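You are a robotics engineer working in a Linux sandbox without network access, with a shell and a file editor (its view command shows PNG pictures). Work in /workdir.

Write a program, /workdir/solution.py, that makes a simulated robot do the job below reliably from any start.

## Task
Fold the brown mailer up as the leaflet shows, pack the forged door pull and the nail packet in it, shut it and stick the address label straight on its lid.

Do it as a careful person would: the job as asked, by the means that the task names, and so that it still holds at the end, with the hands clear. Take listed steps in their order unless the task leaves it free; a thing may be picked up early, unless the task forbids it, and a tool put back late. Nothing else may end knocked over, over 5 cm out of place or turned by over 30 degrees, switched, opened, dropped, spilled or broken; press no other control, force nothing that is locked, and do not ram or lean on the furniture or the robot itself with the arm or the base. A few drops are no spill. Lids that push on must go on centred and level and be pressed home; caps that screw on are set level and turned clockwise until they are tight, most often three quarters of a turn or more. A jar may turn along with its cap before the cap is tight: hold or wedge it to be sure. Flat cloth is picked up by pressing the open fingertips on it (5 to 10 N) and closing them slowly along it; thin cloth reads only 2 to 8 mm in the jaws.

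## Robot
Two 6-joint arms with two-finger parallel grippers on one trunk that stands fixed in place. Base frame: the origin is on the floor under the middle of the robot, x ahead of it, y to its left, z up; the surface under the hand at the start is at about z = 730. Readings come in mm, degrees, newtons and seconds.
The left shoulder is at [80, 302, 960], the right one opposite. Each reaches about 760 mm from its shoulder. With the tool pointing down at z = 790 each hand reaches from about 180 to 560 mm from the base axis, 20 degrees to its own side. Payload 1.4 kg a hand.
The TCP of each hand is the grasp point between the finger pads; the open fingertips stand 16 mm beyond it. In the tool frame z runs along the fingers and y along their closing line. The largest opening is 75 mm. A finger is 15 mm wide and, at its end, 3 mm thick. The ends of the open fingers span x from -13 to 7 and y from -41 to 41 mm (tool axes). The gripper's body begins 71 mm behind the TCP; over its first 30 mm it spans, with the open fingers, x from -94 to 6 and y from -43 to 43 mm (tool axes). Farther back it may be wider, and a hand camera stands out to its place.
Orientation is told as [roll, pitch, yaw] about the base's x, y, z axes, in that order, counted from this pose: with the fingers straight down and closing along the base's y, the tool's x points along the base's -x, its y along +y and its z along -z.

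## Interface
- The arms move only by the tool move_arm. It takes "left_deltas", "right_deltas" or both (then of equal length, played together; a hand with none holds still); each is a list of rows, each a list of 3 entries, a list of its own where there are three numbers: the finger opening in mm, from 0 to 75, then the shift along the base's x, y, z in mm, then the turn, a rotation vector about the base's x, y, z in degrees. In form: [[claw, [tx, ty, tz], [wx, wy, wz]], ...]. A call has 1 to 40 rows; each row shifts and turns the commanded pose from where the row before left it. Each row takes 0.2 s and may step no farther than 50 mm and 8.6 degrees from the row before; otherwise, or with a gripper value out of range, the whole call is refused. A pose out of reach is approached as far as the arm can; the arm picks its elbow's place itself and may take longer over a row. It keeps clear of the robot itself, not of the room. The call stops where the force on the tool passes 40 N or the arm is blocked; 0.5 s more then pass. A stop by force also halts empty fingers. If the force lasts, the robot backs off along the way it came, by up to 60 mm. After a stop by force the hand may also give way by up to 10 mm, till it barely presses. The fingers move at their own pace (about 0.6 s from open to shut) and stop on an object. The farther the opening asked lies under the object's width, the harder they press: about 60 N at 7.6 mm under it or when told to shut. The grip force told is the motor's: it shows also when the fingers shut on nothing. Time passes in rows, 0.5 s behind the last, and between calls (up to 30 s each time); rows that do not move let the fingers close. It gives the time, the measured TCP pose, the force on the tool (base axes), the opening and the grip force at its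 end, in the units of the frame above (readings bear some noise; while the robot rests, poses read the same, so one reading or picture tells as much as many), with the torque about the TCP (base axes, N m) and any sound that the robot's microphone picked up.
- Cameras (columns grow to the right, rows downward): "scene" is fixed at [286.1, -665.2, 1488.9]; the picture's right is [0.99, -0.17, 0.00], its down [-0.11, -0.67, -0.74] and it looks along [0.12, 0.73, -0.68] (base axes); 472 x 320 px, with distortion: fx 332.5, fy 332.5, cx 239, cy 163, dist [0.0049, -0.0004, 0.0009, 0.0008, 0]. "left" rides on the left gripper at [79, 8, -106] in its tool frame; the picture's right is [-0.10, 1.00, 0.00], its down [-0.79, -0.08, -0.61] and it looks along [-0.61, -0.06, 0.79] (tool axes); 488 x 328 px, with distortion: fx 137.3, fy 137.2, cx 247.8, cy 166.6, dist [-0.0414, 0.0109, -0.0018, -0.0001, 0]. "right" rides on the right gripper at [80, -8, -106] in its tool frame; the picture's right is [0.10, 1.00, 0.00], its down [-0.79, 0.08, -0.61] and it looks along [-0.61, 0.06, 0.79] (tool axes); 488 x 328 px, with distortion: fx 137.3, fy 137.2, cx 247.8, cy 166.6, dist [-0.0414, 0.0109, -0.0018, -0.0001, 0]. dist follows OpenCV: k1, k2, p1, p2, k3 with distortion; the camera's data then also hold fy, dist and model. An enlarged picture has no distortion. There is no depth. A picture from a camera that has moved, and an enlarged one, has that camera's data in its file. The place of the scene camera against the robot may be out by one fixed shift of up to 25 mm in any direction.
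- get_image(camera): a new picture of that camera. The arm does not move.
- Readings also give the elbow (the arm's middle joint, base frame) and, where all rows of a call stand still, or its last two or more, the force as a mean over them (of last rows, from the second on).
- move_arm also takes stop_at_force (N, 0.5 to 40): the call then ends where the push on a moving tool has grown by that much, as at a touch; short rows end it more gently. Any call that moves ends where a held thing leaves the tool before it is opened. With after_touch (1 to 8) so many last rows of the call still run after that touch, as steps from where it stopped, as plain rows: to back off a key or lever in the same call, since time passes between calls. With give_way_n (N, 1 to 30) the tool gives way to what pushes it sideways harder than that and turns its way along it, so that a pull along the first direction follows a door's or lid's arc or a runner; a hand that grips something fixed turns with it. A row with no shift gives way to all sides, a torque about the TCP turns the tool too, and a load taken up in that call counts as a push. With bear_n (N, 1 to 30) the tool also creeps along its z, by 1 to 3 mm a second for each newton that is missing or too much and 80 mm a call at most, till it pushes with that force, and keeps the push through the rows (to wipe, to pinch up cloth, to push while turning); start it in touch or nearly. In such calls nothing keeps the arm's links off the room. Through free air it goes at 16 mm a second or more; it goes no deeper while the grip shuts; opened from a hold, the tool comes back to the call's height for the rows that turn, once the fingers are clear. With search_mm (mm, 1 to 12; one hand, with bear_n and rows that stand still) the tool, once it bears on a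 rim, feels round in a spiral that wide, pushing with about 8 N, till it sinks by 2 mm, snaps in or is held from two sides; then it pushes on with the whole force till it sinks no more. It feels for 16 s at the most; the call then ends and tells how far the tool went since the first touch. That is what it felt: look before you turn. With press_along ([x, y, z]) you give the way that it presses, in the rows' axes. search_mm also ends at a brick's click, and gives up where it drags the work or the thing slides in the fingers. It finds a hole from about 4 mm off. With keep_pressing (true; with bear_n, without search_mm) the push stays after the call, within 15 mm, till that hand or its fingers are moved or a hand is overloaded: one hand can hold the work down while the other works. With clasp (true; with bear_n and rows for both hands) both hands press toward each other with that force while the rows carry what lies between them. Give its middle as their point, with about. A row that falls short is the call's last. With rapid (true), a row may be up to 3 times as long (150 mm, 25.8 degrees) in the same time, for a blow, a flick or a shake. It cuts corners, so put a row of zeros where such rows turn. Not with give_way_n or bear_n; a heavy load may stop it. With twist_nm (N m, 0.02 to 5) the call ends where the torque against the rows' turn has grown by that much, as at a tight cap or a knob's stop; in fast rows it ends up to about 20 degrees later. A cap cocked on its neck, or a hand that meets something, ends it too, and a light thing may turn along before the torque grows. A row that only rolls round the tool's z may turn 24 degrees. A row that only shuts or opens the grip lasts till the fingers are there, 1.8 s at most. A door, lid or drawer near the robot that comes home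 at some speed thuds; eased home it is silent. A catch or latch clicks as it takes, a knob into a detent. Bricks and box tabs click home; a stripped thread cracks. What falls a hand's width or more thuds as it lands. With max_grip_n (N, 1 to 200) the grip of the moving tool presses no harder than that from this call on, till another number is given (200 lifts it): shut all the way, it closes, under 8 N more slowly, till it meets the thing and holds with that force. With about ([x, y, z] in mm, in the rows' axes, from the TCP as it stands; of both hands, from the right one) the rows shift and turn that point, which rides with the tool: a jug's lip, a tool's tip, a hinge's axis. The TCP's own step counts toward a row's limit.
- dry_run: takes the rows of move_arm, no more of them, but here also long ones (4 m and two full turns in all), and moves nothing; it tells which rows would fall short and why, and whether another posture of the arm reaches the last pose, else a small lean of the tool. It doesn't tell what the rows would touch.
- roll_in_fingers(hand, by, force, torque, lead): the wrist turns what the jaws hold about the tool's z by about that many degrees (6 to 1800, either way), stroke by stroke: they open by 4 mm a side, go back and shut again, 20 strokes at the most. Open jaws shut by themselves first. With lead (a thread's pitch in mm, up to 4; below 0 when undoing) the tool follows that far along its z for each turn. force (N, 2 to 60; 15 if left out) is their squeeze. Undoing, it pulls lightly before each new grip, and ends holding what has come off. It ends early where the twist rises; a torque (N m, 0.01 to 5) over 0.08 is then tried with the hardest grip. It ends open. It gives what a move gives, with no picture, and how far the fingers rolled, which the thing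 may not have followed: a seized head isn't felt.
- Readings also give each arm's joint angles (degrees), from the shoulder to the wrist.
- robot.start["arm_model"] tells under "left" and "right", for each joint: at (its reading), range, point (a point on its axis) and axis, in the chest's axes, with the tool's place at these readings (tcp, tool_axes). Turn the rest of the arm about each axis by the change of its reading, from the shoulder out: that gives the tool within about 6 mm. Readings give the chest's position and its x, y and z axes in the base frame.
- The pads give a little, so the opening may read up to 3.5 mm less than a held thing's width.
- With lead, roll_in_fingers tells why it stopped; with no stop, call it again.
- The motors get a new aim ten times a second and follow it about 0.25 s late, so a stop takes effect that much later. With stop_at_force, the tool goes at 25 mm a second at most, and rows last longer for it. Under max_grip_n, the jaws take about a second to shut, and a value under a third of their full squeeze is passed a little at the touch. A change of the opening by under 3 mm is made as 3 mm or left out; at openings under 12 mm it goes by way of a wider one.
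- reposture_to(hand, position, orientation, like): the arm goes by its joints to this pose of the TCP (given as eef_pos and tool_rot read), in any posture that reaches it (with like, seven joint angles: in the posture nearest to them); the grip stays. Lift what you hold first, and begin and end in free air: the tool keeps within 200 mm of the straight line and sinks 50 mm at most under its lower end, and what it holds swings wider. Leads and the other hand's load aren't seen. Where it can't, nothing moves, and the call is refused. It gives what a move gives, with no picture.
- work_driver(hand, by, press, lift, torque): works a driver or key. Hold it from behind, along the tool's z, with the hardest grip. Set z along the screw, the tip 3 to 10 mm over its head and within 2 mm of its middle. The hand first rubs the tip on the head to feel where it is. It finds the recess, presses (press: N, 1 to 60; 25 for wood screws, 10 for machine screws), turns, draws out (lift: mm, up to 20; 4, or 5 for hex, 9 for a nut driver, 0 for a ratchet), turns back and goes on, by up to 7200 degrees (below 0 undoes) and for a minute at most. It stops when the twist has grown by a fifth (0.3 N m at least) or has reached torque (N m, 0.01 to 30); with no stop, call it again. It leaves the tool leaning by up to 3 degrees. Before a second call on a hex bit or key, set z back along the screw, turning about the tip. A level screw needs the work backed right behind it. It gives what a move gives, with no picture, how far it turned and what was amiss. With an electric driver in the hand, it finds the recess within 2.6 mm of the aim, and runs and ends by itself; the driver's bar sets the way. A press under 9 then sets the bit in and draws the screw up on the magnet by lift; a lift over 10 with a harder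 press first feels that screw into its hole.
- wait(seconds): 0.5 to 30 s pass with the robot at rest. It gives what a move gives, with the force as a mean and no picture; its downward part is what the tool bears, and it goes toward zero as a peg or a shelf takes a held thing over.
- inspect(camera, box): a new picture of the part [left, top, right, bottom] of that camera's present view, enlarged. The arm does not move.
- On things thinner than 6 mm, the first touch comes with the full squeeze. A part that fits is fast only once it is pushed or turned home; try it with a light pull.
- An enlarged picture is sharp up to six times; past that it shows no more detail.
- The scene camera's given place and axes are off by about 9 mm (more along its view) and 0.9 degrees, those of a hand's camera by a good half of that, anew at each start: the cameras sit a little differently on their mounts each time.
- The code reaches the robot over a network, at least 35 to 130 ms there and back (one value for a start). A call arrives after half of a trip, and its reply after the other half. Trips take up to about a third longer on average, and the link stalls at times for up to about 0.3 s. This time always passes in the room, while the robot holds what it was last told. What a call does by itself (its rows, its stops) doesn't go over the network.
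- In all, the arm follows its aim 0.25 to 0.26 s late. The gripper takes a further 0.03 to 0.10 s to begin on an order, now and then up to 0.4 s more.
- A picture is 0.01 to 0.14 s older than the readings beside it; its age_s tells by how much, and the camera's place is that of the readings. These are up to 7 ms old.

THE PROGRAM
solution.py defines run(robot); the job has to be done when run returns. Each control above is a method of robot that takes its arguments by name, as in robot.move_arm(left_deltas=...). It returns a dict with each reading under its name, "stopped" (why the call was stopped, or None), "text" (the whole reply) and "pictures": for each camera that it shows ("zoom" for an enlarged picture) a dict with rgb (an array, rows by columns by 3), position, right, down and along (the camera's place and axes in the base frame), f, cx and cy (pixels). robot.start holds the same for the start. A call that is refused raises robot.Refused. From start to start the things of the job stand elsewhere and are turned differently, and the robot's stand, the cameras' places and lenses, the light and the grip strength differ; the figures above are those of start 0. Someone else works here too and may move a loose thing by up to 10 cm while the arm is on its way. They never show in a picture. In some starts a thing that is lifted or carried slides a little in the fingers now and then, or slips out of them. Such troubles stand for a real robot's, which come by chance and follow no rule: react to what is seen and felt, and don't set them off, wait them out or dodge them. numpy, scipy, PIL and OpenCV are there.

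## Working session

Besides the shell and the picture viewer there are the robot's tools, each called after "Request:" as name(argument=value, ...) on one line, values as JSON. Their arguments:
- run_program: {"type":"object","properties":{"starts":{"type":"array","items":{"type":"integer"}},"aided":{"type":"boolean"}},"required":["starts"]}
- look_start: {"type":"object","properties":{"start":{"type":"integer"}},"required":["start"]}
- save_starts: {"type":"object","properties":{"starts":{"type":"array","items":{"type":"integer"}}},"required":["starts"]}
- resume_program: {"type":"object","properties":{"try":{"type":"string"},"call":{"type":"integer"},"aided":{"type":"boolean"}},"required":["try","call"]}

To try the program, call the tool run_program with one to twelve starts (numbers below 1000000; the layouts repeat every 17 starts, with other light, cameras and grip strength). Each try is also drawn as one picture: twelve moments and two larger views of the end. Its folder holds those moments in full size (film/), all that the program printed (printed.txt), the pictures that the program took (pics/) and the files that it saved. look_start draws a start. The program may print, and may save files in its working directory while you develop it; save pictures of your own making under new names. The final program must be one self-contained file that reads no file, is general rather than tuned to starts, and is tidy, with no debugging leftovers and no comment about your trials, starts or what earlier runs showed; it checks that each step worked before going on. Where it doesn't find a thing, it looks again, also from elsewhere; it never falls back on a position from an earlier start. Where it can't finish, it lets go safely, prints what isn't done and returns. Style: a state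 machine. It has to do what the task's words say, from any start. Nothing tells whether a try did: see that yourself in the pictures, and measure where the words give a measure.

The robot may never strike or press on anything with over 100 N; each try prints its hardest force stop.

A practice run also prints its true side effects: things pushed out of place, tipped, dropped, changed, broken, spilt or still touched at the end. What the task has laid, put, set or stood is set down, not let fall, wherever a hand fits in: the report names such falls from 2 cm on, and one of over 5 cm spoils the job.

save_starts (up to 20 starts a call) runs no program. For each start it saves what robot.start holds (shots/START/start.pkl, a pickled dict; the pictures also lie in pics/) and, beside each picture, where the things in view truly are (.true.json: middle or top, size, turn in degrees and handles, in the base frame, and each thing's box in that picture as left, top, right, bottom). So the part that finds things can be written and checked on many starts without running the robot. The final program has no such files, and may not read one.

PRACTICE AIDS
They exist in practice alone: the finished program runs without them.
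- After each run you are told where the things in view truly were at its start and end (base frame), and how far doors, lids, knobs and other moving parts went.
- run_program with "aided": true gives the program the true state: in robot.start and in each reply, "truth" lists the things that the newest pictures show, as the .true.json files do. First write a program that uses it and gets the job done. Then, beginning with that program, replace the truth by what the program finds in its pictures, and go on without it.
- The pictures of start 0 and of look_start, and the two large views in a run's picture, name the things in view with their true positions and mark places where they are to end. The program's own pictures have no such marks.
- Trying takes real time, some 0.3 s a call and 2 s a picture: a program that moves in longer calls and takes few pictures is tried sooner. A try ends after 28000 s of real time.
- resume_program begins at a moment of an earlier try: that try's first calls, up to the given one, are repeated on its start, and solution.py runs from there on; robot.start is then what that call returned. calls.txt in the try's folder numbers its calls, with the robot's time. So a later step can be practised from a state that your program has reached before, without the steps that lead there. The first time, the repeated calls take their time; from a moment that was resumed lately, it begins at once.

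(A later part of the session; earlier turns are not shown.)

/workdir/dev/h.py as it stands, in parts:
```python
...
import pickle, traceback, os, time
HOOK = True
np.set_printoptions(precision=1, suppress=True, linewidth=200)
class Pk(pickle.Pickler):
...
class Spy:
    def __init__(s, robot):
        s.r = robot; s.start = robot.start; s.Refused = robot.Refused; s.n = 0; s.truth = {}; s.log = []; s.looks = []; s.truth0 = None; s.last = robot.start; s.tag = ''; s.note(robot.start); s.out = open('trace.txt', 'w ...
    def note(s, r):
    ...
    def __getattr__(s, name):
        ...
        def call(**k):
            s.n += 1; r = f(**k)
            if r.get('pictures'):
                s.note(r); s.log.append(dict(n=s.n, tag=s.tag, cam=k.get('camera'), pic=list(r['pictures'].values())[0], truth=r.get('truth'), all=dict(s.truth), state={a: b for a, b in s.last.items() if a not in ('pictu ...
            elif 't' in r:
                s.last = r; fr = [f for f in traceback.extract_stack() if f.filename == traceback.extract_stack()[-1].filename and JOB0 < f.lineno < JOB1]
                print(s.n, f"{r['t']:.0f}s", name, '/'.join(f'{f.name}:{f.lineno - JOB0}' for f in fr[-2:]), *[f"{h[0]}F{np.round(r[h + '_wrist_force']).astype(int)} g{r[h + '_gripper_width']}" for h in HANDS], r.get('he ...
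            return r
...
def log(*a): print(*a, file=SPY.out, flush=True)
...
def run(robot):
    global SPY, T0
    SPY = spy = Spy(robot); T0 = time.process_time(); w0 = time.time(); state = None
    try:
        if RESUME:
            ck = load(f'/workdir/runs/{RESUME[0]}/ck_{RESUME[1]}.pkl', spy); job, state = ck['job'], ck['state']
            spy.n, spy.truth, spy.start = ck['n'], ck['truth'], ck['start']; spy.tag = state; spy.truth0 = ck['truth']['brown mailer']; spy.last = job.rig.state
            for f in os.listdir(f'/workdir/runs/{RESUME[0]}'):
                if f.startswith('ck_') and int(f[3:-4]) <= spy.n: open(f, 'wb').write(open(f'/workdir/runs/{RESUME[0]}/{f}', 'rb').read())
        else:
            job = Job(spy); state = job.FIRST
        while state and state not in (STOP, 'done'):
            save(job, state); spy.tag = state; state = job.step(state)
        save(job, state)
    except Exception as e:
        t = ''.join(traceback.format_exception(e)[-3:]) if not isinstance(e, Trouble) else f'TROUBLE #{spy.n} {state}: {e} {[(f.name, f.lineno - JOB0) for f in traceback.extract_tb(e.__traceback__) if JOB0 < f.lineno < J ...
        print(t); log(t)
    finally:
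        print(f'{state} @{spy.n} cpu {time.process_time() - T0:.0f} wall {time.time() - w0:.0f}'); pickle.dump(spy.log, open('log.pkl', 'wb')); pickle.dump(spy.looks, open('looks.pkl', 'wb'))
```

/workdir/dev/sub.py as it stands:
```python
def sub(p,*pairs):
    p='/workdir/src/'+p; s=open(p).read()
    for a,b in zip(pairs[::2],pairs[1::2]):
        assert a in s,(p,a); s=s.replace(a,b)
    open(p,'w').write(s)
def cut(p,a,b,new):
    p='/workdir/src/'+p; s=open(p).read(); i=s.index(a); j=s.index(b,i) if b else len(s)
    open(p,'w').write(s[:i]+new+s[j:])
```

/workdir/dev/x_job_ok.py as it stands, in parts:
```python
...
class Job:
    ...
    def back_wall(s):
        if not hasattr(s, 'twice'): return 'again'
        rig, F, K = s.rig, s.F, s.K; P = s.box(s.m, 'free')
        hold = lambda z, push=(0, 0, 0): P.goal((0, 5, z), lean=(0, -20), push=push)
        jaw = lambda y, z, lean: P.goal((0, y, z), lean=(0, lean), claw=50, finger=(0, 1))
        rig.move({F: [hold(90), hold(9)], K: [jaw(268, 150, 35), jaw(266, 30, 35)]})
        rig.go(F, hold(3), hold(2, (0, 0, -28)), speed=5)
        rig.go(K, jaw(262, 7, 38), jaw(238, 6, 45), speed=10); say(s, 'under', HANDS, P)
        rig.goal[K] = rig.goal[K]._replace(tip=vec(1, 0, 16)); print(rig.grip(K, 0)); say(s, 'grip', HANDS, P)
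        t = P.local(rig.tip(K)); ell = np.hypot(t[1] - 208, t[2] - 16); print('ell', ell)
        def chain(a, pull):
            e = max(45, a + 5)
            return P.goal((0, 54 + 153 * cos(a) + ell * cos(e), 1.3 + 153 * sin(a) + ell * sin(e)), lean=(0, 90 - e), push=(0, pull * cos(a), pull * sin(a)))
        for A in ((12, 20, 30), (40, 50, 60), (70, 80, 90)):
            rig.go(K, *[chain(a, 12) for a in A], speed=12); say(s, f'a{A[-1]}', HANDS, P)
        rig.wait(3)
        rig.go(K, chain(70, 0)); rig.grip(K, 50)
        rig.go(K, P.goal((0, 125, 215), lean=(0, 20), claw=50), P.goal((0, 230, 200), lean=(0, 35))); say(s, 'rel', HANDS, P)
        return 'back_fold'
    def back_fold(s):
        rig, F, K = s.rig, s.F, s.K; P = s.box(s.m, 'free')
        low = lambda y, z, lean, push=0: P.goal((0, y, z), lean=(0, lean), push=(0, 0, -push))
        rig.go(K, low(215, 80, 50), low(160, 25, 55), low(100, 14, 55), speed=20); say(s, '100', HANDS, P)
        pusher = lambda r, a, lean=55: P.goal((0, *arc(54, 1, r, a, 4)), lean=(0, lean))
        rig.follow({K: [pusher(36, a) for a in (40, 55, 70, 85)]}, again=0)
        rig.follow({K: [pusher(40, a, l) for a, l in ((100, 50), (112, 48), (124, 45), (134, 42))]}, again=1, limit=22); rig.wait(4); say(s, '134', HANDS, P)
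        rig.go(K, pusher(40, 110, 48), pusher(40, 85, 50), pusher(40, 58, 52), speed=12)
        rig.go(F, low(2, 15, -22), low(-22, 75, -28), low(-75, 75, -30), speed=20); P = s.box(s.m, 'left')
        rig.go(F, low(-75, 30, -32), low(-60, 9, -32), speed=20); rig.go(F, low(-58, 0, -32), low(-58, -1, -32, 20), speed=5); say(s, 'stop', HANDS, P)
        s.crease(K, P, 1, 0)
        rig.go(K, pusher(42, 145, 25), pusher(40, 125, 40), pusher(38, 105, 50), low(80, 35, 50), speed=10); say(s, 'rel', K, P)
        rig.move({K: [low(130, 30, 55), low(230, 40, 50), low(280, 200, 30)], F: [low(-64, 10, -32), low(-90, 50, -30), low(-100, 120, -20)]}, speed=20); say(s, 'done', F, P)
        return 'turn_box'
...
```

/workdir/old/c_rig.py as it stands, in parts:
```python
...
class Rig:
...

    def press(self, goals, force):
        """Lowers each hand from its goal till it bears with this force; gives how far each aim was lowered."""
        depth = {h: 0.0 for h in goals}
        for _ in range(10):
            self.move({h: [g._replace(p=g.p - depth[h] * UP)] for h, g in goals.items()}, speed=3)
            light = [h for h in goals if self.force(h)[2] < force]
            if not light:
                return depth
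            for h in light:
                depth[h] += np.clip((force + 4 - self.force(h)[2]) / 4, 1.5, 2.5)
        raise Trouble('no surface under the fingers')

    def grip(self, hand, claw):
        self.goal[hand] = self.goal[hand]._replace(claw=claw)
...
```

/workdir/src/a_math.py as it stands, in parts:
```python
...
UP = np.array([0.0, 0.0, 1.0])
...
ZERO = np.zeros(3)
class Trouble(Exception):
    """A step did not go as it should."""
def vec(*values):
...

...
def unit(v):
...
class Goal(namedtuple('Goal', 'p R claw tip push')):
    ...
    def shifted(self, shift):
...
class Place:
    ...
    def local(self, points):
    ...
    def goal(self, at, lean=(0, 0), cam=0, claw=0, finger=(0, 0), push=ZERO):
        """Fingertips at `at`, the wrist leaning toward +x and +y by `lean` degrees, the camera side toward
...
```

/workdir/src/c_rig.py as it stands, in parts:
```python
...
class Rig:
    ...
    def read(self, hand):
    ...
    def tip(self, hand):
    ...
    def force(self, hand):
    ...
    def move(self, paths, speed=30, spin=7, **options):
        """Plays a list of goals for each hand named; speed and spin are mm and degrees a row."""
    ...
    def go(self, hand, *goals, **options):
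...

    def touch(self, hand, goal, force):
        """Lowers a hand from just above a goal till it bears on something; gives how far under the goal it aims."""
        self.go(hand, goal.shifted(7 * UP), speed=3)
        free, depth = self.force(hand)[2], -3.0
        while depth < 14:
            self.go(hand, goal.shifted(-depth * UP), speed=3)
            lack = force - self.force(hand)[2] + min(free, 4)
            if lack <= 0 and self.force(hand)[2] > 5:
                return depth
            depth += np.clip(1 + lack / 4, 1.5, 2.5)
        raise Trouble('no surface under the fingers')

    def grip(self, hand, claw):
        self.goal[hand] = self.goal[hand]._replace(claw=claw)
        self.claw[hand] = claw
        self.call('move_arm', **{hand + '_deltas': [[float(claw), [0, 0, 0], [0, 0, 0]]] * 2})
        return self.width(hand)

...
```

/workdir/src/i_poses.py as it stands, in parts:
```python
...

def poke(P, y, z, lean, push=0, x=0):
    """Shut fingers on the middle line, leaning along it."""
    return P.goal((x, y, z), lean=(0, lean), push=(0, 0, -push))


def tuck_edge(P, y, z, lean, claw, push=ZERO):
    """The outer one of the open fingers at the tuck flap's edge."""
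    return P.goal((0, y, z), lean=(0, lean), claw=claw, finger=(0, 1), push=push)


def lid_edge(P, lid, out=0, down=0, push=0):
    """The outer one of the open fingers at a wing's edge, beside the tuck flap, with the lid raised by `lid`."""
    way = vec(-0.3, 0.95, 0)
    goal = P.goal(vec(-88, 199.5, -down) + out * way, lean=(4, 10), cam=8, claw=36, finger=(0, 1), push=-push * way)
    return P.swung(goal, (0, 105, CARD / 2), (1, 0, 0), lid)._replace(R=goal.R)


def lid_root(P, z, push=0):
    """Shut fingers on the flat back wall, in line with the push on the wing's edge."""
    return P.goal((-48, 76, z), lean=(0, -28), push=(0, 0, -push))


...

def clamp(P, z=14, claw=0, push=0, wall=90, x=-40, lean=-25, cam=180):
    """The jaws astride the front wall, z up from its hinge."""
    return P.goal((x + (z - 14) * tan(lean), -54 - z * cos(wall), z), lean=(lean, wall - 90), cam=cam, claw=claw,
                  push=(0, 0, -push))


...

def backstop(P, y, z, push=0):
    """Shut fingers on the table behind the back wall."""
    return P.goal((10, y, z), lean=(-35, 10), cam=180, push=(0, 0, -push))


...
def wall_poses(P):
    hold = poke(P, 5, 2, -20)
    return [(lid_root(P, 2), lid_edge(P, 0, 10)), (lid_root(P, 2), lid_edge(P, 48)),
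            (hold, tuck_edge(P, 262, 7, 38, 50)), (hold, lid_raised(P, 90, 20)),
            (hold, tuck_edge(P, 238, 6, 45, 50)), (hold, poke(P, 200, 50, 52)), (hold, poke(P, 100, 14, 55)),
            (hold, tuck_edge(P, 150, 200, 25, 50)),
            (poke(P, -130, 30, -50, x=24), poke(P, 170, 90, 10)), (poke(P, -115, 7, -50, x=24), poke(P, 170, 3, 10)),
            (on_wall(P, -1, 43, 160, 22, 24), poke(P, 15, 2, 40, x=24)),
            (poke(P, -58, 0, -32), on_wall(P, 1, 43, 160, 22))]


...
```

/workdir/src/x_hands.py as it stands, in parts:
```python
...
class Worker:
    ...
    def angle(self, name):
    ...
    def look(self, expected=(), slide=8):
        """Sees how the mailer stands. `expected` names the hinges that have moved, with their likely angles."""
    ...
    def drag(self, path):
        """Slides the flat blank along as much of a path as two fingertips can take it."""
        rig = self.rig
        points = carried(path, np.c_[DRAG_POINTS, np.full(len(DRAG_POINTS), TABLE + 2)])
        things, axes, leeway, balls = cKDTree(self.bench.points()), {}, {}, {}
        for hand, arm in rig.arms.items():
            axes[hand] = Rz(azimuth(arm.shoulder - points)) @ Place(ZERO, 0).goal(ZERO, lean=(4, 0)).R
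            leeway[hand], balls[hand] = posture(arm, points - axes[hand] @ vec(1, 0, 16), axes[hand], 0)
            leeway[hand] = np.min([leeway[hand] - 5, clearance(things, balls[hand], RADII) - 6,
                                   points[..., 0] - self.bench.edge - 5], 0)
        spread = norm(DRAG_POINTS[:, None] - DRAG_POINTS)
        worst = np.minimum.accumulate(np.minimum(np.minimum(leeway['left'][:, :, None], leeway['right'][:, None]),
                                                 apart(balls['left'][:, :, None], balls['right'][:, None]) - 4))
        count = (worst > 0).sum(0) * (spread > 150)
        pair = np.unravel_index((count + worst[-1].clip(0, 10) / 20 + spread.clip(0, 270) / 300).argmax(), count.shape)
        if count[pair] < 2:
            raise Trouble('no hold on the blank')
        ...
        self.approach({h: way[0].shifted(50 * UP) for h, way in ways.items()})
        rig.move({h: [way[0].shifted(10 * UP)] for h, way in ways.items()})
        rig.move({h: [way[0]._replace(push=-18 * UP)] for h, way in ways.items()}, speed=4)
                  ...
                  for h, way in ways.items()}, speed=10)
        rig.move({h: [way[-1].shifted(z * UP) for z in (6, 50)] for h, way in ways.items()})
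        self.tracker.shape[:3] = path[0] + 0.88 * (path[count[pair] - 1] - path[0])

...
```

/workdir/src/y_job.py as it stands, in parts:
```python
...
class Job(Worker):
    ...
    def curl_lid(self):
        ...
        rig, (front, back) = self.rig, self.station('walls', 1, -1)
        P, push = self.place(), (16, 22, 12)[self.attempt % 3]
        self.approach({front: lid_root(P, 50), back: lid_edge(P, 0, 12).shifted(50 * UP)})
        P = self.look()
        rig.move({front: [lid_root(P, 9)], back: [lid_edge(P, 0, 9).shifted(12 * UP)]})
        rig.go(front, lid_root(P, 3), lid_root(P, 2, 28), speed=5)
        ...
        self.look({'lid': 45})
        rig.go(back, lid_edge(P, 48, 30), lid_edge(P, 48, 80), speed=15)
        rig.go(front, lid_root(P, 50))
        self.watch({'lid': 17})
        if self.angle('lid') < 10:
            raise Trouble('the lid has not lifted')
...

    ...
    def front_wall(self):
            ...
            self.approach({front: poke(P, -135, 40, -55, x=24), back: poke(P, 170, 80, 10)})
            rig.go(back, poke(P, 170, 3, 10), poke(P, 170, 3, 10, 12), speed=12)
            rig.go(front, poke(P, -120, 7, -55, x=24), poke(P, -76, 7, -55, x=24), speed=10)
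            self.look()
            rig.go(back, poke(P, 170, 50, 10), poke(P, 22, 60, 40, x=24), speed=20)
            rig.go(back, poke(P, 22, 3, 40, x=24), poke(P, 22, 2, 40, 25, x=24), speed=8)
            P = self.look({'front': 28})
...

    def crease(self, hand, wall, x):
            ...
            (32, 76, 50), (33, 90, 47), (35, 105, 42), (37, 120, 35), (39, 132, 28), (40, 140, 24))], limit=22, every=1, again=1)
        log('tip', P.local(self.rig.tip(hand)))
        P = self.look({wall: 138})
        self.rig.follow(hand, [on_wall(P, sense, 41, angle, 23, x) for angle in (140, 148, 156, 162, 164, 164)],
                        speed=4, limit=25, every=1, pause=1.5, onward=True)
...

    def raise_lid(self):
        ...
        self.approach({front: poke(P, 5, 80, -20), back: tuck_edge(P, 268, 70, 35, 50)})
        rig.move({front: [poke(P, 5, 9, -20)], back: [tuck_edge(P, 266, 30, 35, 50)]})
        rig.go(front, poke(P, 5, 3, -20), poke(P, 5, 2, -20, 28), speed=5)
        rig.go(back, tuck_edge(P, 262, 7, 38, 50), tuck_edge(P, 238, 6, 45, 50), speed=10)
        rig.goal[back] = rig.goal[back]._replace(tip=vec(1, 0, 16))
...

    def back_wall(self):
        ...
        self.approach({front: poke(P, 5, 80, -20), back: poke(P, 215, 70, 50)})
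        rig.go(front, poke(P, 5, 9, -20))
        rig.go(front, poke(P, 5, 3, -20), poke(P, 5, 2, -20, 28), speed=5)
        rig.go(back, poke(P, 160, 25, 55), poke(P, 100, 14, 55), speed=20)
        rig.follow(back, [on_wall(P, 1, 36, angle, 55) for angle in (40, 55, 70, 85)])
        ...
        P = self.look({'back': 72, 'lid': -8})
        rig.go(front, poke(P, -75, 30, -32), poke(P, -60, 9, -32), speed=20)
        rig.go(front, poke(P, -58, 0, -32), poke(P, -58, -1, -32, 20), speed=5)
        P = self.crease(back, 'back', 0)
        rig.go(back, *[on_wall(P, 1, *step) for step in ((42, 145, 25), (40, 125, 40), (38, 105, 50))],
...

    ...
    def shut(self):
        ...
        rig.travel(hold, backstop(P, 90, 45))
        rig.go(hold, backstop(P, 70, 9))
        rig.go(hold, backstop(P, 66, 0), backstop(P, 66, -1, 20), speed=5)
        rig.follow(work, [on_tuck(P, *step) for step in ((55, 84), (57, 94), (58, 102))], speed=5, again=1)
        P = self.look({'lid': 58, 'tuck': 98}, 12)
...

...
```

Request:
run_program(starts=[0,6,11,13], aided=true)

```text
start 0: the program ran to its end; ended at 277 s after 168 calls; force stops 1, the hardest at 40 N; side effects: none; picture: runs/075_start0/film.png
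truly, at the start (base frame, mm): brown mailer middle [461.0, 122.0, 731.0], turned -144.0 degrees; forged door pull middle [532.0, 425.0, 744.0], turned -133.0 degrees; brown mailer inside top [463.0, 119.0, 733.0], turned -144.0 degrees; nail packet middle [419.0, 307.0, 739.0], turned 31.0 degrees; address label middle [386.0, -305.0, 805.0], turned -126.0 degrees; brown mailer right inner wall middle [322.0, 22.0, 731.0], turned to 0.0 degrees (shut 90.0, open 0.0); brown mailer right wall top middle [345.0, 39.0, 731.0], turned to 0.0 degrees (shut 90.0, open 0.0); brown mailer right outer wall middle [369.0, 56.0, 731.0], turned to -0.0 degrees (shut 90.0, open 0.0); brown mailer right back ear middle [419.0, -4.0, 731.0], turned to 0.0 degrees (shut 90.0, open 0.0); brown mailer front wall middle [415.0, 187.0, 731.0], turned to 0.0 degrees (shut 90.0, open 0.0); brown mailer left front ear middle [503.0, 249.0, 731.0], turned to -0.0 degrees (shut 90.0, open 0.0); brown mailer right front ear middle [327.0, 122.0, 731.0], turned to -0.0 degrees (shut 90.0, open 0.0); brown mailer right lid wing middle [477.0, -62.0, 731.0], turned to 0.0 degrees (shut 90.0, open 0.0); brown mailer left outer wall middle [553.0, 189.0, 731.0], turned to -0.0 degrees (shut 90.0, open 0.0); brown mailer left wall top middle [577.0, 206.0, 731.0], turned to 0.0 degrees (shut 90.0, open 0.0); brown mailer back wall middle [508.0, 58.0, 731.0], turned to -0.0 degrees (shut 90.0, open 0.0)
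truly, at the end (base frame, mm): brown mailer middle [368.0, 56.0, 732.0], turned -8.0 degrees; forged door pull middle [532.0, 425.0, 744.0], turned -133.0 degrees; brown mailer inside top [369.0, 60.0, 733.0], turned -8.0 degrees; nail packet middle [365.0, 563.0, 739.0], turned 1.0 degrees; address label middle [386.0, -305.0, 805.0], turned -126.0 degrees; brown mailer front wall middle [357.0, -22.0, 732.0], turned to 0.1 degrees (shut 90.0, open 0.0); brown mailer tuck flap middle [401.0, 284.0, 750.0], turned to 0.2 degrees (shut 90.0, open 0.0); brown mailer lid middle [391.0, 212.0, 739.0], turned to 8.4 degrees (shut 90.0, open 0.0); brown mailer left lid wing middle [296.0, 227.0, 739.0], turned to 0.1 degrees (shut 90.0, open 0.0); brown mailer left front ear middle [249.0, -5.0, 732.0], turned to 0.5 degrees (shut 90.0, open 0.0); brown mailer right front ear middle [464.0, -37.0, 732.0], turned to 0.2 degrees (shut 90.0, open 0.0); brown mailer left outer wall middle [255.0, 73.0, 732.0], turned to 0.0 degrees (shut 90.0, open 0.0); brown mailer right outer wall middle [481.0, 40.0, 732.0], turned to 0.5 degrees (shut 90.0, open 0.0); brown mailer back wall middle [379.0, 135.0, 732.0], turned to 0.0 degrees (shut 90.0, open 0.0); brown mailer right lid wing middle [485.0, 199.0, 740.0], turned to 0.3 degrees (shut 90.0, open 0.0); brown mailer left back ear middle [272.0, 149.0, 732.0], turned to 0.4 degrees (shut 90.0, open 0.0)
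truly, parts that move: brown mailer right inner wall turns from 90 (shut) to 0 (open) degrees: 0 at the start, 0 to 0.1 on the way, 0.1 at the end; brown mailer right wall top turns from 90 (shut) to 0 (open) degrees: 0 at the start, 0 to 0.6 on the way, 0.5 at the end; brown mailer right outer wall turns from 90 (shut) to 0 (open) degrees: -0 at the start, -0.1 to 0.6 on the way, 0.5 at the end; brown mailer right back ear turns from 90 (shut) to 0 (open) degrees: 0 at the start, 0 to 0.6 on the way, 0.6 at the end; brown mailer front wall turns from 90 (shut) to 0 (open) degrees: 0 at the start, 0 to 0.1 on the way, 0.1 at the end; brown mailer left front ear turns from 90 (shut) to 0 (open) degrees: -0 at the start, -0 to 0.6 on the way, 0.5 at the end; brown mailer right front ear turns from 90 (shut) to 0 (open) degrees: -0 at the start, -0.1 to 0.2 on the way, 0.2 at the end; brown mailer right lid wing turns from 90 (shut) to 0 (open) degrees: 0 at the start, 0 to 0.4 on the way, 0.3 at the end
curl_lid: no surface under the fingers
curl_lid: stopped in row 4 (right hand): the force on the tool passed its limit at 40 N (the readings are from after the stop); the commanded pose is now the measured one
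curl_lid: the lid has not lifted
TROUBLE #168 curl_lid: the lid has not lifted [('step', 557), ('curl_lid', 297)]
curl_lid @168 cpu 54 wall 417

start 6: the program ran to its end; ended at 424 s after 278 calls; force stops 0; side effects: none; picture: runs/075_start6/film.png
truly, at the start (base frame, mm): brown mailer middle [431.0, -50.0, 731.0], turned -57.0 degrees; forged door pull middle [513.0, 173.0, 744.0], turned 11.0 degrees; brown mailer inside top [435.0, -48.0, 733.0], turned -57.0 degrees; nail packet middle [330.0, 217.0, 739.0], turned -38.0 degrees; address label middle [514.0, -289.0, 805.0], turned -121.0 degrees; brown mailer left inner wall middle [337.0, 93.0, 731.0], turned to 0.0 degrees (shut 90.0, open 0.0); brown mailer left wall top middle [353.0, 69.0, 731.0], turned to 0.0 degrees (shut 90.0, open 0.0); brown mailer left back ear middle [437.0, 83.0, 731.0], turned to 0.0 degrees (shut 90.0, open 0.0); brown mailer left outer wall middle [369.0, 45.0, 731.0], turned to -0.0 degrees (shut 90.0, open 0.0); brown mailer left lid wing middle [512.0, 117.0, 731.0], turned to 0.0 degrees (shut 90.0, open 0.0); brown mailer left front ear middle [306.0, -2.0, 731.0], turned to -0.0 degrees (shut 90.0, open 0.0); brown mailer front wall middle [365.0, -94.0, 731.0], turned to 0.0 degrees (shut 90.0, open 0.0); brown mailer back wall middle [498.0, -6.0, 731.0], turned to -0.0 degrees (shut 90.0, open 0.0); brown mailer right front ear middle [425.0, -184.0, 731.0], turned to -0.0 degrees (shut 90.0, open 0.0); brown mailer lid middle [563.0, 36.0, 731.0], turned to -0.0 degrees (shut 90.0, open 0.0); brown mailer right outer wall middle [494.0, -145.0, 731.0], turned to -0.0 degrees (shut 90.0, open 0.0)
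truly, at the end (base frame, mm): brown mailer middle [360.0, 36.0, 731.0], turned -6.0 degrees; forged door pull middle [364.0, 561.0, 744.0], turned 1.0 degrees; brown mailer inside top [361.0, 40.0, 733.0], turned -6.0 degrees; nail packet middle [362.0, 441.0, 739.0], turned 0.0 degrees; address label middle [514.0, -289.0, 805.0], turned -121.0 degrees; brown mailer tuck flap middle [366.0, 89.0, 909.0], turned to 4.1 degrees (shut 90.0, open 0.0); brown mailer lid middle [366.0, 90.0, 835.0], turned to -1.5 degrees (shut 90.0, open 0.0); brown mailer left lid wing middle [271.0, 99.0, 836.0], turned to 0.1 degrees (shut 90.0, open 0.0); brown mailer right lid wing middle [461.0, 79.0, 836.0], turned to 0.5 degrees (shut 90.0, open 0.0); brown mailer front wall middle [355.0, -16.0, 757.0], turned to 93.8 degrees (shut 90.0, open 0.0); brown mailer back wall middle [366.0, 89.0, 757.0], turned to 91.0 degrees (shut 90.0, open 0.0); brown mailer left back ear middle [261.0, 110.0, 756.0], turned to -23.2 degrees (shut 90.0, open 0.0); brown mailer right front ear middle [456.0, -41.0, 757.0], turned to -37.3 degrees (shut 90.0, open 0.0); brown mailer left front ear middle [250.0, -19.0, 757.0], turned to -37.3 degrees (shut 90.0, open 0.0); brown mailer right back ear middle [473.0, 88.0, 756.0], turned to -23.2 degrees (shut 90.0, open 0.0); brown mailer left outer wall middle [247.0, 48.0, 732.0], turned to 0.0 degrees (shut 90.0, open 0.0)
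truly, parts that move: brown mailer left inner wall turns from 90 (shut) to 0 (open) degrees: 0 at the start, 0 to 0 on the way, -0 at the end; brown mailer left wall top turns from 90 (shut) to 0 (open) degrees: 0 at the start, 0 to 0 on the way, -0 at the end; brown mailer left back ear turns from 90 (shut) to 0 (open) degrees: 0 at the start, -46.1 to 0.2 on the way, -23.2 at the end; brown mailer left outer wall turns from 90 (shut) to 0 (open) degrees: -0 at the start, -0 to 1 on the way, 0 at the end; brown mailer left lid wing turns from 90 (shut) to 0 (open) degrees: 0 at the start, 0 to 0.1 on the way, 0.1 at the end; brown mailer left front ear turns from 90 (shut) to 0 (open) degrees: -0 at the start, -67 to 0.1 on the way, -37.3 at the end; brown mailer front wall turns from 90 (shut) to 0 (open) degrees: 0 at the start, 0 to 157.2 on the way, 93.8 at the end; brown mailer back wall turns from 90 (shut) to 0 (open) degrees: -0 at the start, -0.2 to 152.6 on the way, 91 at the end
curl_lid: left hand out of reach, approached as far as the arm can: row 3 (row 3: the arm would meet the other arm; short by 4.0 mm and 0.0 degrees)
ears @278 cpu 59 wall 651

start 11: the program ran to its end; ended at 480 s after 329 calls; force stops 1, the hardest at 40 N; side effects: none; picture: runs/075_start11/film.png
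truly, at the start (base frame, mm): brown mailer middle [388.0, 97.0, 731.0], turned 155.0 degrees; forged door pull middle [546.0, 308.0, 744.0], turned 96.0 degrees; brown mailer inside top [386.0, 93.0, 733.0], turned 155.0 degrees; nail packet middle [429.0, 301.0, 739.0], turned 3.0 degrees; address label middle [494.0, -269.0, 805.0], turned -87.0 degrees; brown mailer right lid wing middle [234.0, -7.0, 731.0], turned to 0.0 degrees (shut 90.0, open 0.0); brown mailer lid middle [321.0, -46.0, 731.0], turned to -0.0 degrees (shut 90.0, open 0.0); brown mailer right front ear middle [323.0, 213.0, 731.0], turned to -0.0 degrees (shut 90.0, open 0.0); brown mailer tuck flap middle [289.0, -113.0, 731.0], turned to -0.0 degrees (shut 90.0, open 0.0); brown mailer back wall middle [354.0, 24.0, 731.0], turned to -0.0 degrees (shut 90.0, open 0.0); brown mailer right back ear middle [256.0, 72.0, 731.0], turned to 0.0 degrees (shut 90.0, open 0.0); brown mailer right outer wall middle [284.0, 145.0, 731.0], turned to -0.0 degrees (shut 90.0, open 0.0); brown mailer right wall top middle [258.0, 157.0, 731.0], turned to 0.0 degrees (shut 90.0, open 0.0); brown mailer right inner wall middle [233.0, 169.0, 731.0], turned to 0.0 degrees (shut 90.0, open 0.0); brown mailer front wall middle [421.0, 168.0, 731.0], turned to 0.0 degrees (shut 90.0, open 0.0); brown mailer left lid wing middle [407.0, -87.0, 731.0], turned to 0.0 degrees (shut 90.0, open 0.0)
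truly, at the end (base frame, mm): brown mailer middle [319.0, 13.0, 731.0], turned 1.0 degrees; forged door pull middle [546.0, 308.0, 744.0], turned 96.0 degrees; brown mailer inside top [319.0, 17.0, 733.0], turned 1.0 degrees; nail packet middle [429.0, 301.0, 739.0], turned 3.0 degrees; address label middle [494.0, -269.0, 805.0], turned -87.0 degrees; brown mailer tuck flap middle [318.0, 68.0, 909.0], turned to 6.4 degrees (shut 90.0, open 0.0); brown mailer lid middle [318.0, 69.0, 835.0], turned to -0.6 degrees (shut 90.0, open 0.0); brown mailer left lid wing middle [223.0, 67.0, 836.0], turned to 0.3 degrees (shut 90.0, open 0.0); brown mailer right lid wing middle [413.0, 71.0, 836.0], turned to 0.1 degrees (shut 90.0, open 0.0); brown mailer front wall middle [321.0, -39.0, 757.0], turned to 94.4 degrees (shut 90.0, open 0.0); brown mailer left front ear middle [218.0, -56.0, 757.0], turned to -39.4 degrees (shut 90.0, open 0.0); brown mailer back wall middle [318.0, 67.0, 757.0], turned to 89.2 degrees (shut 90.0, open 0.0); brown mailer right front ear middle [424.0, -52.0, 757.0], turned to -39.3 degrees (shut 90.0, open 0.0); brown mailer left back ear middle [211.0, 72.0, 756.0], turned to -17.6 degrees (shut 90.0, open 0.0); brown mailer right back ear middle [425.0, 77.0, 756.0], turned to -17.6 degrees (shut 90.0, open 0.0); brown mailer left outer wall middle [205.0, 10.0, 732.0], turned to 0.0 degrees (shut 90.0, open 0.0)
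truly, parts that move: brown mailer right lid wing turns from 90 (shut) to 0 (open) degrees: 0 at the start, -0.7 to 0.2 on the way, 0.1 at the end; brown mailer lid turns from 90 (shut) to 0 (open) degrees: -0 at the start, -18.6 to 37.4 on the way, -0.6 at the end; brown mailer right front ear turns from 90 (shut) to 0 (open) degrees: -0 at the start, -69.8 to 1 on the way, -39.3 at the end; brown mailer tuck flap turns from 90 (shut) to 0 (open) degrees: -0 at the start, -0.7 to 36.6 on the way, 6.4 at the end; brown mailer back wall turns from 90 (shut) to 0 (open) degrees: -0 at the start, -0.3 to 150 on the way, 89.2 at the end; brown mailer right back ear turns from 90 (shut) to 0 (open) degrees: 0 at the start, -35.9 to 0.5 on the way, -17.6 at the end; brown mailer right outer wall turns from 90 (shut) to 0 (open) degrees: -0 at the start, -0.1 to 0.2 on the way, 0 at the end; brown mailer right wall top turns from 90 (shut) to 0 (open) degrees: 0 at the start, 0 to 0.9 on the way, 0.6 at the end
curl_lid: stopped in row 9 (right hand): the force on the tool passed its limit at 40 N (the readings are from after the stop); the commanded pose is now the measured one
ears @329 cpu 57 wall 747

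start 13: the program ran to its end; ended at 411 s after 264 calls; force stops 0; side effects: none; picture: runs/075_start13/film.png
truly, at the start (base frame, mm): brown mailer middle [439.0, 127.0, 731.0], turned 141.0 degrees; forged door pull middle [475.0, 286.0, 744.0], turned -7.0 degrees; brown mailer inside top [436.0, 124.0, 733.0], turned 141.0 degrees; nail packet middle [590.0, 365.0, 739.0], turned -127.0 degrees; address label middle [559.0, -179.0, 805.0], turned -87.0 degrees; brown mailer tuck flap middle [293.0, -54.0, 731.0], turned to -0.0 degrees (shut 90.0, open 0.0); brown mailer lid middle [340.0, 4.0, 731.0], turned to -0.0 degrees (shut 90.0, open 0.0); brown mailer right lid wing middle [265.0, 63.0, 731.0], turned to 0.0 degrees (shut 90.0, open 0.0); brown mailer right front ear middle [404.0, 256.0, 731.0], turned to -0.0 degrees (shut 90.0, open 0.0); brown mailer left lid wing middle [414.0, -57.0, 731.0], turned to 0.0 degrees (shut 90.0, open 0.0); brown mailer right inner wall middle [306.0, 234.0, 731.0], turned to 0.0 degrees (shut 90.0, open 0.0); brown mailer back wall middle [389.0, 65.0, 731.0], turned to -0.0 degrees (shut 90.0, open 0.0); brown mailer right wall top middle [328.0, 216.0, 731.0], turned to 0.0 degrees (shut 90.0, open 0.0); brown mailer right outer wall middle [350.0, 198.0, 731.0], turned to -0.0 degrees (shut 90.0, open 0.0); brown mailer right back ear middle [306.0, 134.0, 731.0], turned to 0.0 degrees (shut 90.0, open 0.0); brown mailer front wall middle [489.0, 188.0, 731.0], turned to 0.0 degrees (shut 90.0, open 0.0)
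truly, at the end (base frame, mm): brown mailer middle [386.0, 50.0, 731.0], turned 4.0 degrees; forged door pull middle [360.0, 569.0, 744.0], turned 2.0 degrees; brown mailer inside top [385.0, 54.0, 733.0], turned 4.0 degrees; nail packet middle [590.0, 365.0, 739.0], turned -127.0 degrees; address label middle [559.0, -179.0, 805.0], turned -87.0 degrees; brown mailer tuck flap middle [383.0, 99.0, 909.0], turned to 7.1 degrees (shut 90.0, open 0.0); brown mailer lid middle [382.0, 103.0, 835.0], turned to -0.9 degrees (shut 90.0, open 0.0); brown mailer left lid wing middle [287.0, 97.0, 836.0], turned to 0.3 degrees (shut 90.0, open 0.0); brown mailer right lid wing middle [477.0, 109.0, 836.0], turned to 0.1 degrees (shut 90.0, open 0.0); brown mailer back wall middle [382.0, 104.0, 757.0], turned to 91.4 degrees (shut 90.0, open 0.0); brown mailer front wall middle [389.0, -2.0, 757.0], turned to 94.4 degrees (shut 90.0, open 0.0); brown mailer left front ear middle [287.0, -23.0, 757.0], turned to -39.2 degrees (shut 90.0, open 0.0); brown mailer left back ear middle [276.0, 107.0, 756.0], turned to -24.1 degrees (shut 90.0, open 0.0); brown mailer right back ear middle [488.0, 120.0, 756.0], turned to -24.1 degrees (shut 90.0, open 0.0); brown mailer right front ear middle [493.0, -10.0, 757.0], turned to -39.2 degrees (shut 90.0, open 0.0); brown mailer left outer wall middle [272.0, 43.0, 732.0], turned to 0.0 degrees (shut 90.0, open 0.0)
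truly, parts that move: brown mailer tuck flap turns from 90 (shut) to 0 (open) degrees: -0 at the start, -0 to 35.5 on the way, 7.1 at the end; brown mailer lid turns from 90 (shut) to 0 (open) degrees: -0 at the start, -21.6 to 40.9 on the way, -0.9 at the end; brown mailer right lid wing turns from 90 (shut) to 0 (open) degrees: 0 at the start, 0 to 0.1 on the way, 0.1 at the end; brown mailer right front ear turns from 90 (shut) to 0 (open) degrees: -0 at the start, -69.5 to 0.4 on the way, -39.2 at the end; brown mailer left lid wing turns from 90 (shut) to 0 (open) degrees: 0 at the start, 0 to 0.3 on the way, 0.3 at the end; brown mailer right inner wall turns from 90 (shut) to 0 (open) degrees: 0 at the start, 0 to 0 on the way, -0 at the end; brown mailer back wall turns from 90 (shut) to 0 (open) degrees: -0 at the start, -0.2 to 153 on the way, 91.4 at the end; brown mailer right wall top turns from 90 (shut) to 0 (open) degrees: 0 at the start, 0 to 0 on the way, -0 at the end
ears @264 cpu 46 wall 598
```

```bash
cd /workdir; for s in 0 6 11 13; do echo "--- $s"; awk '/== raise_lid/{exit} /touch|depth|TROUBLE|^tip|curl_lid \(|front_wall \(|crease \(|^==/{print} /curl_lid:2[89]/{print}' runs/075_start$s/trace.txt | grep -v "station\|drag\|watch" | sed 's/move_arm //; s/step:[0-9]*\///; s/ [0-9]*s / /; s/\[ */[/g; s/  */ /g; s/ $//; s/ g[0-9.]*//g; s/curl_lid/c/g' | cut -c1-110 | tr '\n' ';' | cut -c1-3300; echo; done
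```

```text
--- 0
== survey @0 cpu 0;== c @46 cpu 31;#102 c (367,70,-7);103 c:280 lF[0 0 2] rF[0 0 2];104 c:281 lF[-2 1 2] rF[-1 -7 27];105 c:282 lF[0 1 2] rF[0 -6 28];106 c:282 lF[0 0 2] rF[2 -6 28];107 c:282 lF[0 1 1] rF[0 -6 28];108 c:282 lF[-2 0 2] rF[0 -6 28];109 c:282 lF[-7 1 2] rF[0 -6 28];110 c:282 lF[-4 1 3] rF[1 -7 28];111 c:282 lF[-4 2 4] rF[0 -6 27];112 c:282 lF[-3 1 8] rF[1 -7 26];113 c:282 lF[-3 0 8] rF[1 -5 28];TROUBLE c no surface under the fingers;== c @117 cpu 48;#127 c (358,53,-9);128 c:280 lF[-1 0 3] rF[1 -12 30];129 c:281 lF[-1 1 0] rF[0 -2 9] stopped in row 4 (right hand): the force on the tool passed its limit at 40 N ;TROUBLE c stopped in row 4 (right hand): the force on the tool passed its limit at 40 N (the readings are from;== c @133 cpu 51;#143 c (358,57,-8);144 c:280 lF[0 0 1] rF[-1 -1 3];145 c:281 lF[0 1 3] rF[1 -8 36];146 c:282 lF[0 0 2] rF[1 -9 36];147 c:282 lF[0 1 2] rF[1 -9 36];148 c:282 lF[-1 1 2] rF[0 -9 36];149 c:282 lF[0 0 3] rF[0 -8 37];150 c:282 lF[-1 0 3] rF[2 -8 36];151 c:282 lF[-1 1 3] rF[1 -8 36];152 c:282 lF[-1 1 5] rF[1 -9 36];153 c:282 lF[0 0 8] rF[0 -8 37];154 c:282 lF[-6 1 12] rF[1 -9 36];depth 12.325000000000001 tip [-89.7 206.1 -6.5] [-35.8 63.4 -15.2];155 c:284 lF[6 9 16] rF[1 -8 35];tip [-88.1 201.5 -7.3];156 c:286 lF[0 5 0] rF[0 -9 36];tip [-87.3 196.3 -4.8];157 c:288 lF[9 5 -4] rF[0 -8 36];tip [-87.7 196.3 -1.8];158 c:290 lF[0 0 -3] rF[1 -9 37];tip [-75.5 154.5 61. ] [-35.8 63.7 -15.2];#161 c (359,58,-8) li8;162 c:293 lF[-9 1 -1] rF[1 -9 36];163 c:294 lF[-9 0 -1] rF[1 0 -3];TROUBLE c the lid has not lifted;TROUBLE #168 c: the lid has not lifted [('step', 557), ('c', 297)];

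--- 6
== survey @0 cpu 0;== c @46 cpu 32;TROUBLE c left hand out of reach, approached as far as the arm can: row 3 (row 3: the arm would meet the other;== c @105 cpu 48;#128 c (364,39,-3);129 c:280 lF[-1 2 2] rF[-4 -3 3];130 c:281 lF[0 1 2] rF[0 -8 28];131 c:282 lF[0 2 3] rF[-1 -6 28];132 c:282 lF[0 0 2] rF[-1 -9 27];133 c:282 lF[0 1 2] rF[1 -8 29];134 c:282 lF[-2 1 3] rF[-1 -7 28];135 c:282 lF[-1 0 3] rF[0 -7 28];136 c:282 lF[0 1 1] rF[0 -8 28];137 c:282 lF[4 0 8] rF[1 -7 29];138 c:282 lF[-1 2 9] rF[-1 -6 27];depth 10.875 tip [-89.4 205.5 -3.9] [-40.8 68.9 -7.4];139 c:284 lF[6 16 19] rF[0 -7 28];tip [-86.4 199.2 -5.2];140 c:286 lF[9 11 3] rF[0 -6 28];tip [-85.7 193.2 -2.7];141 c:288 lF[7 11 -4] rF[0 -8 28];tip [-86. 193. -1.3];142 c:290 lF[6 12 3] rF[0 -8 28];tip [-85.7 171.4 59.9] [-40.6 68.8 -7.4];#145 c (364,39,-3) li40;146 c:293 lF[-8 -1 -1] rF[0 -7 28];147 c:294 lF[-8 0 -1] rF[0 -1 -3];== front_wall @152 cpu 56;#162 front_wall (364,42,-3) li12;#167 front_wall (364,39,-3) fr20 ba4 li12;tip [25.7 -80.3 4.4];tip [23.2 -22.7 31.4];#181 crease (364,39,-3) fr134 li13;tip [23.5 -13.4 15.6];#197 crease (363,39,-3) fr157 li13 fe+-67 fe--67;

--- 11
== survey @0 cpu 0;== c @46 cpu 31;TROUBLE c stopped in row 9 (right hand): the force on the tool passed its limit at 40 N (the readings are from;== c @148 cpu 48;#180 c (322,20,5);181 c:280 lF[1 1 2] rF[-3 -3 2];182 c:281 lF[-1 2 2] rF[1 -7 28];183 c:282 lF[-1 0 4] rF[0 -7 28];184 c:282 lF[-2 2 2] rF[1 -8 29];185 c:282 lF[-3 1 3] rF[0 -7 30];186 c:282 lF[0 0 4] rF[1 -7 29];187 c:282 lF[-1 1 5] rF[1 -6 28];188 c:282 lF[0 0 8] rF[0 -6 28];189 c:282 lF[0 0 12] rF[1 -7 29];depth 8.15 tip [-81.6 208.8 -4. ] [-37.5 70.2 -8. ];190 c:284 lF[5 16 24] rF[0 -7 28];tip [-79.4 202.4 -4.7];191 c:286 lF[4 14 3] rF[1 -6 29];tip [-80.6 202.2 -3.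 ];192 c:288 lF[8 13 -4] rF[0 -6 28];tip [-80.4 201.9 -1.4];193 c:290 lF[6 14 4] rF[1 -6 28];tip [-79.7 181.6 60.2] [-37.3 70.1 -8. ];#196 c (322,20,5) li37;197 c:293 lF[1 0 -3] rF[1 -6 29];198 c:294 lF[0 0 -4] rF[0 0 -3];== front_wall @203 cpu 53;#213 front_wall (322,21,4) li10;#218 front_wall (322,18,5) fr16 ba3 li11;tip [26.2 -80.9 1.3];tip [23.7 -22.8 32.1];#232 crease (322,17,4) fr134 li11;tip [23.5 -12.7 16.6];#248 crease (322,16,4) fr158 li11 fe+-70 fe--70;

--- 13
== survey @0 cpu 0;== c @46 cpu 31;#114 c (381,58,3);115 c:280 lF[0 1 3] rF[-1 0 3];116 c:281 lF[-2 0 3] rF[0 -3 25];117 c:282 lF[0 0 2] rF[3 1 26];118 c:282 lF[0 0 2] rF[3 -1 25];119 c:282 lF[0 1 3] rF[4 -1 26];120 c:282 lF[-1 0 2] rF[4 -1 26];121 c:282 lF[-4 1 2] rF[3 -1 25];122 c:282 lF[1 1 6] rF[3 -3 25];123 c:282 lF[-4 0 8] rF[3 -2 26];124 c:282 lF[-4 1 11] rF[3 -2 26];depth 9.5 tip [-89.1 205.3 -4.3] [-43.8 70.5 -8.3];125 c:284 lF[-2 12 18] rF[2 -2 26];tip [-87.9 199.9 -4.8];126 c:286 lF[3 8 2] rF[3 -3 26];tip [-86.7 194.3 -2.6];127 c:288 lF[5 9 -3] rF[1 -2 26];tip [-86.6 194. -1.2];128 c:290 lF[2 10 2] rF[2 -4 26];tip [-86.4 171.6 60.1] [-43.6 70.3 -8.1];#131 c (381,58,3) li41;132 c:293 lF[-7 0 -1] rF[1 -2 26];133 c:294 lF[-9 -1 0] rF[0 -1 -3];== front_wall @138 cpu 42;#148 front_wall (380,57,3) li12;#153 front_wall (379,54,3) fr18 ba3 li12;tip [21.3 -81.1 2.9];tip [24.3 -22.7 32. ];#167 crease (379,53,3) fr134 li12;tip [24.2 -13.8 15.2];#183 crease (379,53,3) fr158 li12 fe+-70 fe--70;
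```

```bash
cd /workdir
python3 - <<'E'
exec(open('/workdir/dev/sub.py').read())
cut('c_rig.py','    def touch','    def grip','''    def press(self, goals, force):
        """Sets hands down at their goals till they bear on what is there with about this force."""
        self.move({h: [goal.shifted(9 * UP)] for h, goal in goals.items()}, speed=15)
        free, push = {h: np.clip(self.force(h)[2], -3, 4) for h in goals}, dict.fromkeys(goals, 0.4 * force)
        while max(push.values()) < force + 36:
            self.move({h: [goal._replace(push=-push[h] * UP)] for h, goal in goals.items()}, speed=4)
            lack = {h: force + free[h] - self.force(h)[2] for h in goals}
            if max(lack.values()) < 2.5:
                return
            push = {h: push[h] + 0.75 * lack[h] for h in goals}
        raise Trouble('no surface under the fingers')

''')
cut('x_hands.py',"        rig.move({h: [way[0].shifted(10 * UP)]","        rig.move({h: [way[-1].shifted","""        rig.press({h: way[0] for h, way in ways.items()}, 17)
        rig.move({h: [b._replace(push=10 * unit(b.p - a.p) + rig.goal[h].push) for a, b in zip(way, way[1:])]
                  for h, way in ways.items()}, speed=10)
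""")
sub('x_hands.py',"balls['right'][:, None]) - 4))","balls['right'][:, None]) - 14))")
cut('y_job.py',"        rig.move({front: [lid_root(P, 9)]","        rig.go(back, lid_edge(P, 48, 30)","""        rig.press({front: lid_root(P, 2)}, 24)
        rig.press({back: lid_edge(P, 0, 7)}, 8)
        log('tip', P.local(rig.tip(back)), P.local(rig.tip(front)), rig.goal[back].push, rig.goal[front].push)
        against = lid_edge(P, 0, push=push)
        rig.go(back, against._replace(push=against.push + rig.goal[back].push), speed=3)
        rig.go(back, against, lid_edge(P, 3, push=push), speed=0.8)
        rig.go(back, *[lid_edge(P, angle, push=push) for angle in range(9, 55, 9)], speed=7)
        log('tip', P.local(rig.tip(back)))
""")
sub('y_job.py',"lid_edge(P, 48, 30), lid_edge(P, 48, 80)","lid_edge(P, 52, 30), lid_edge(P, 52, 80)","(16, 22, 12)","(21, 27, 16)","self.angle('lid') < 10:","self.angle('lid') < 8:",
"""            rig.go(back, poke(P, 170, 3, 10), poke(P, 170, 3, 10, 12), speed=12)
""","""            rig.press({back: poke(P, 170, 2, 10)}, 14)
""","""            self.look()
            rig.go(back, poke(P, 170, 50""","""            rig.go(back, poke(P, 170, 50""",
"rig.go(back, poke(P, 22, 3, 40, x=24), poke(P, 22, 2, 40, 25, x=24), speed=8)","rig.press({back: poke(P, 22, 2, 40, x=24)}, 22)",
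"""        rig.move({front: [poke(P, 5, 9, -20)], back: [tuck_edge(P, 266, 30, 35, 50)]})
        rig.go(front, poke(P, 5, 3, -20), poke(P, 5, 2, -20, 28), speed=5)
        rig.go(back, tuck_edge(P, 262, 7, 38, 50)""","""        rig.press({front: poke(P, 5, 2, -20)}, 25)
        rig.go(back, tuck_edge(P, 266, 30, 35, 50), tuck_edge(P, 262, 7, 38, 50)""",
"""        rig.go(front, poke(P, 5, 9, -20))
        rig.go(front, poke(P, 5, 3, -20), poke(P, 5, 2, -20, 28), speed=5)
""","""        rig.press({front: poke(P, 5, 2, -20)}, 25)
""",
"""        rig.go(front, poke(P, -75, 30, -32), poke(P, -60, 9, -32), speed=20)
        rig.go(front, poke(P, -58, 0, -32), poke(P, -58, -1, -32, 20), speed=5)
""","""        rig.go(front, poke(P, -75, 30, -32))
        rig.press({front: poke(P, -59, 0, -32)}, 18)
""",
"""        rig.go(hold, backstop(P, 70, 9))
        rig.go(hold, backstop(P, 66, 0), backstop(P, 66, -1, 20), speed=5)
""","""        rig.press({hold: backstop(P, 67, 0)}, 18)
""",
"""        log('tip', P.local(self.rig.tip(hand)))
        self.look({wall: 158})
""","","""        log('tip', P.local(self.rig.tip(hand)))
""","")
sub('i_poses.py',"lid_edge(P, 48))","lid_edge(P, 54))","""def lid_edge(P, lid, out=0, down=0, push=0):""","def lid_edge(P, lid, out=0, push=0):","vec(-88, 199.5, -down)","vec(-89, 199, 0)",
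"""def lid_root(P, z, push=0):""","def lid_root(P, z):","lean=(0, -28), push=(0, 0, -push))","lean=(0, -28))",
"""def poke(P, y, z, lean, push=0, x=0):""","def poke(P, y, z, lean, x=0):","lean=(0, lean), push=(0, 0, -push))","lean=(0, lean))",
"def tuck_edge(P, y, z, lean, claw, push=ZERO):","def tuck_edge(P, y, z, lean, claw):","finger=(0, 1), push=push)","finger=(0, 1))",
"def backstop(P, y, z, push=0):","def backstop(P, y, z):","cam=180, push=(0, 0, -push))","cam=180)")
s=open('/workdir/dev/h.py').read()
s=s.replace("            s.n += 1; r = f(**k)\n","            s.n += 1; cmd = dict(RIG[0].command) if RIG else None; r = f(**k)\n            if name == 'move_arm': s.moves.append(dict(n=s.n, cmd=cmd, k=k, tag=s.tag, r={a: b for a, b in r.items() if a not in ('pictures', 'truth', 'text')}))\n")
s=s.replace("s.looks = [];","s.looks = []; s.moves = [];").replace("HOOK = True\n","HOOK = True; RIG = []\n").replace("        while state and","        RIG.append(job.rig)\n        while state and").replace("pickle.dump(spy.looks,","pickle.dump(spy.moves, open('moves.pkl', 'wb')); pickle.dump(spy.looks,")
open('/workdir/dev/h.py','w').write(s)
E
TRUTH=1 ./b 075_start13 264; grep -n "poke(P[^)]*, [0-9-]*, [0-9-]*, [0-9-]*, [0-9]*[,)]" src/*.py | head
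```

```text
(no output)
```

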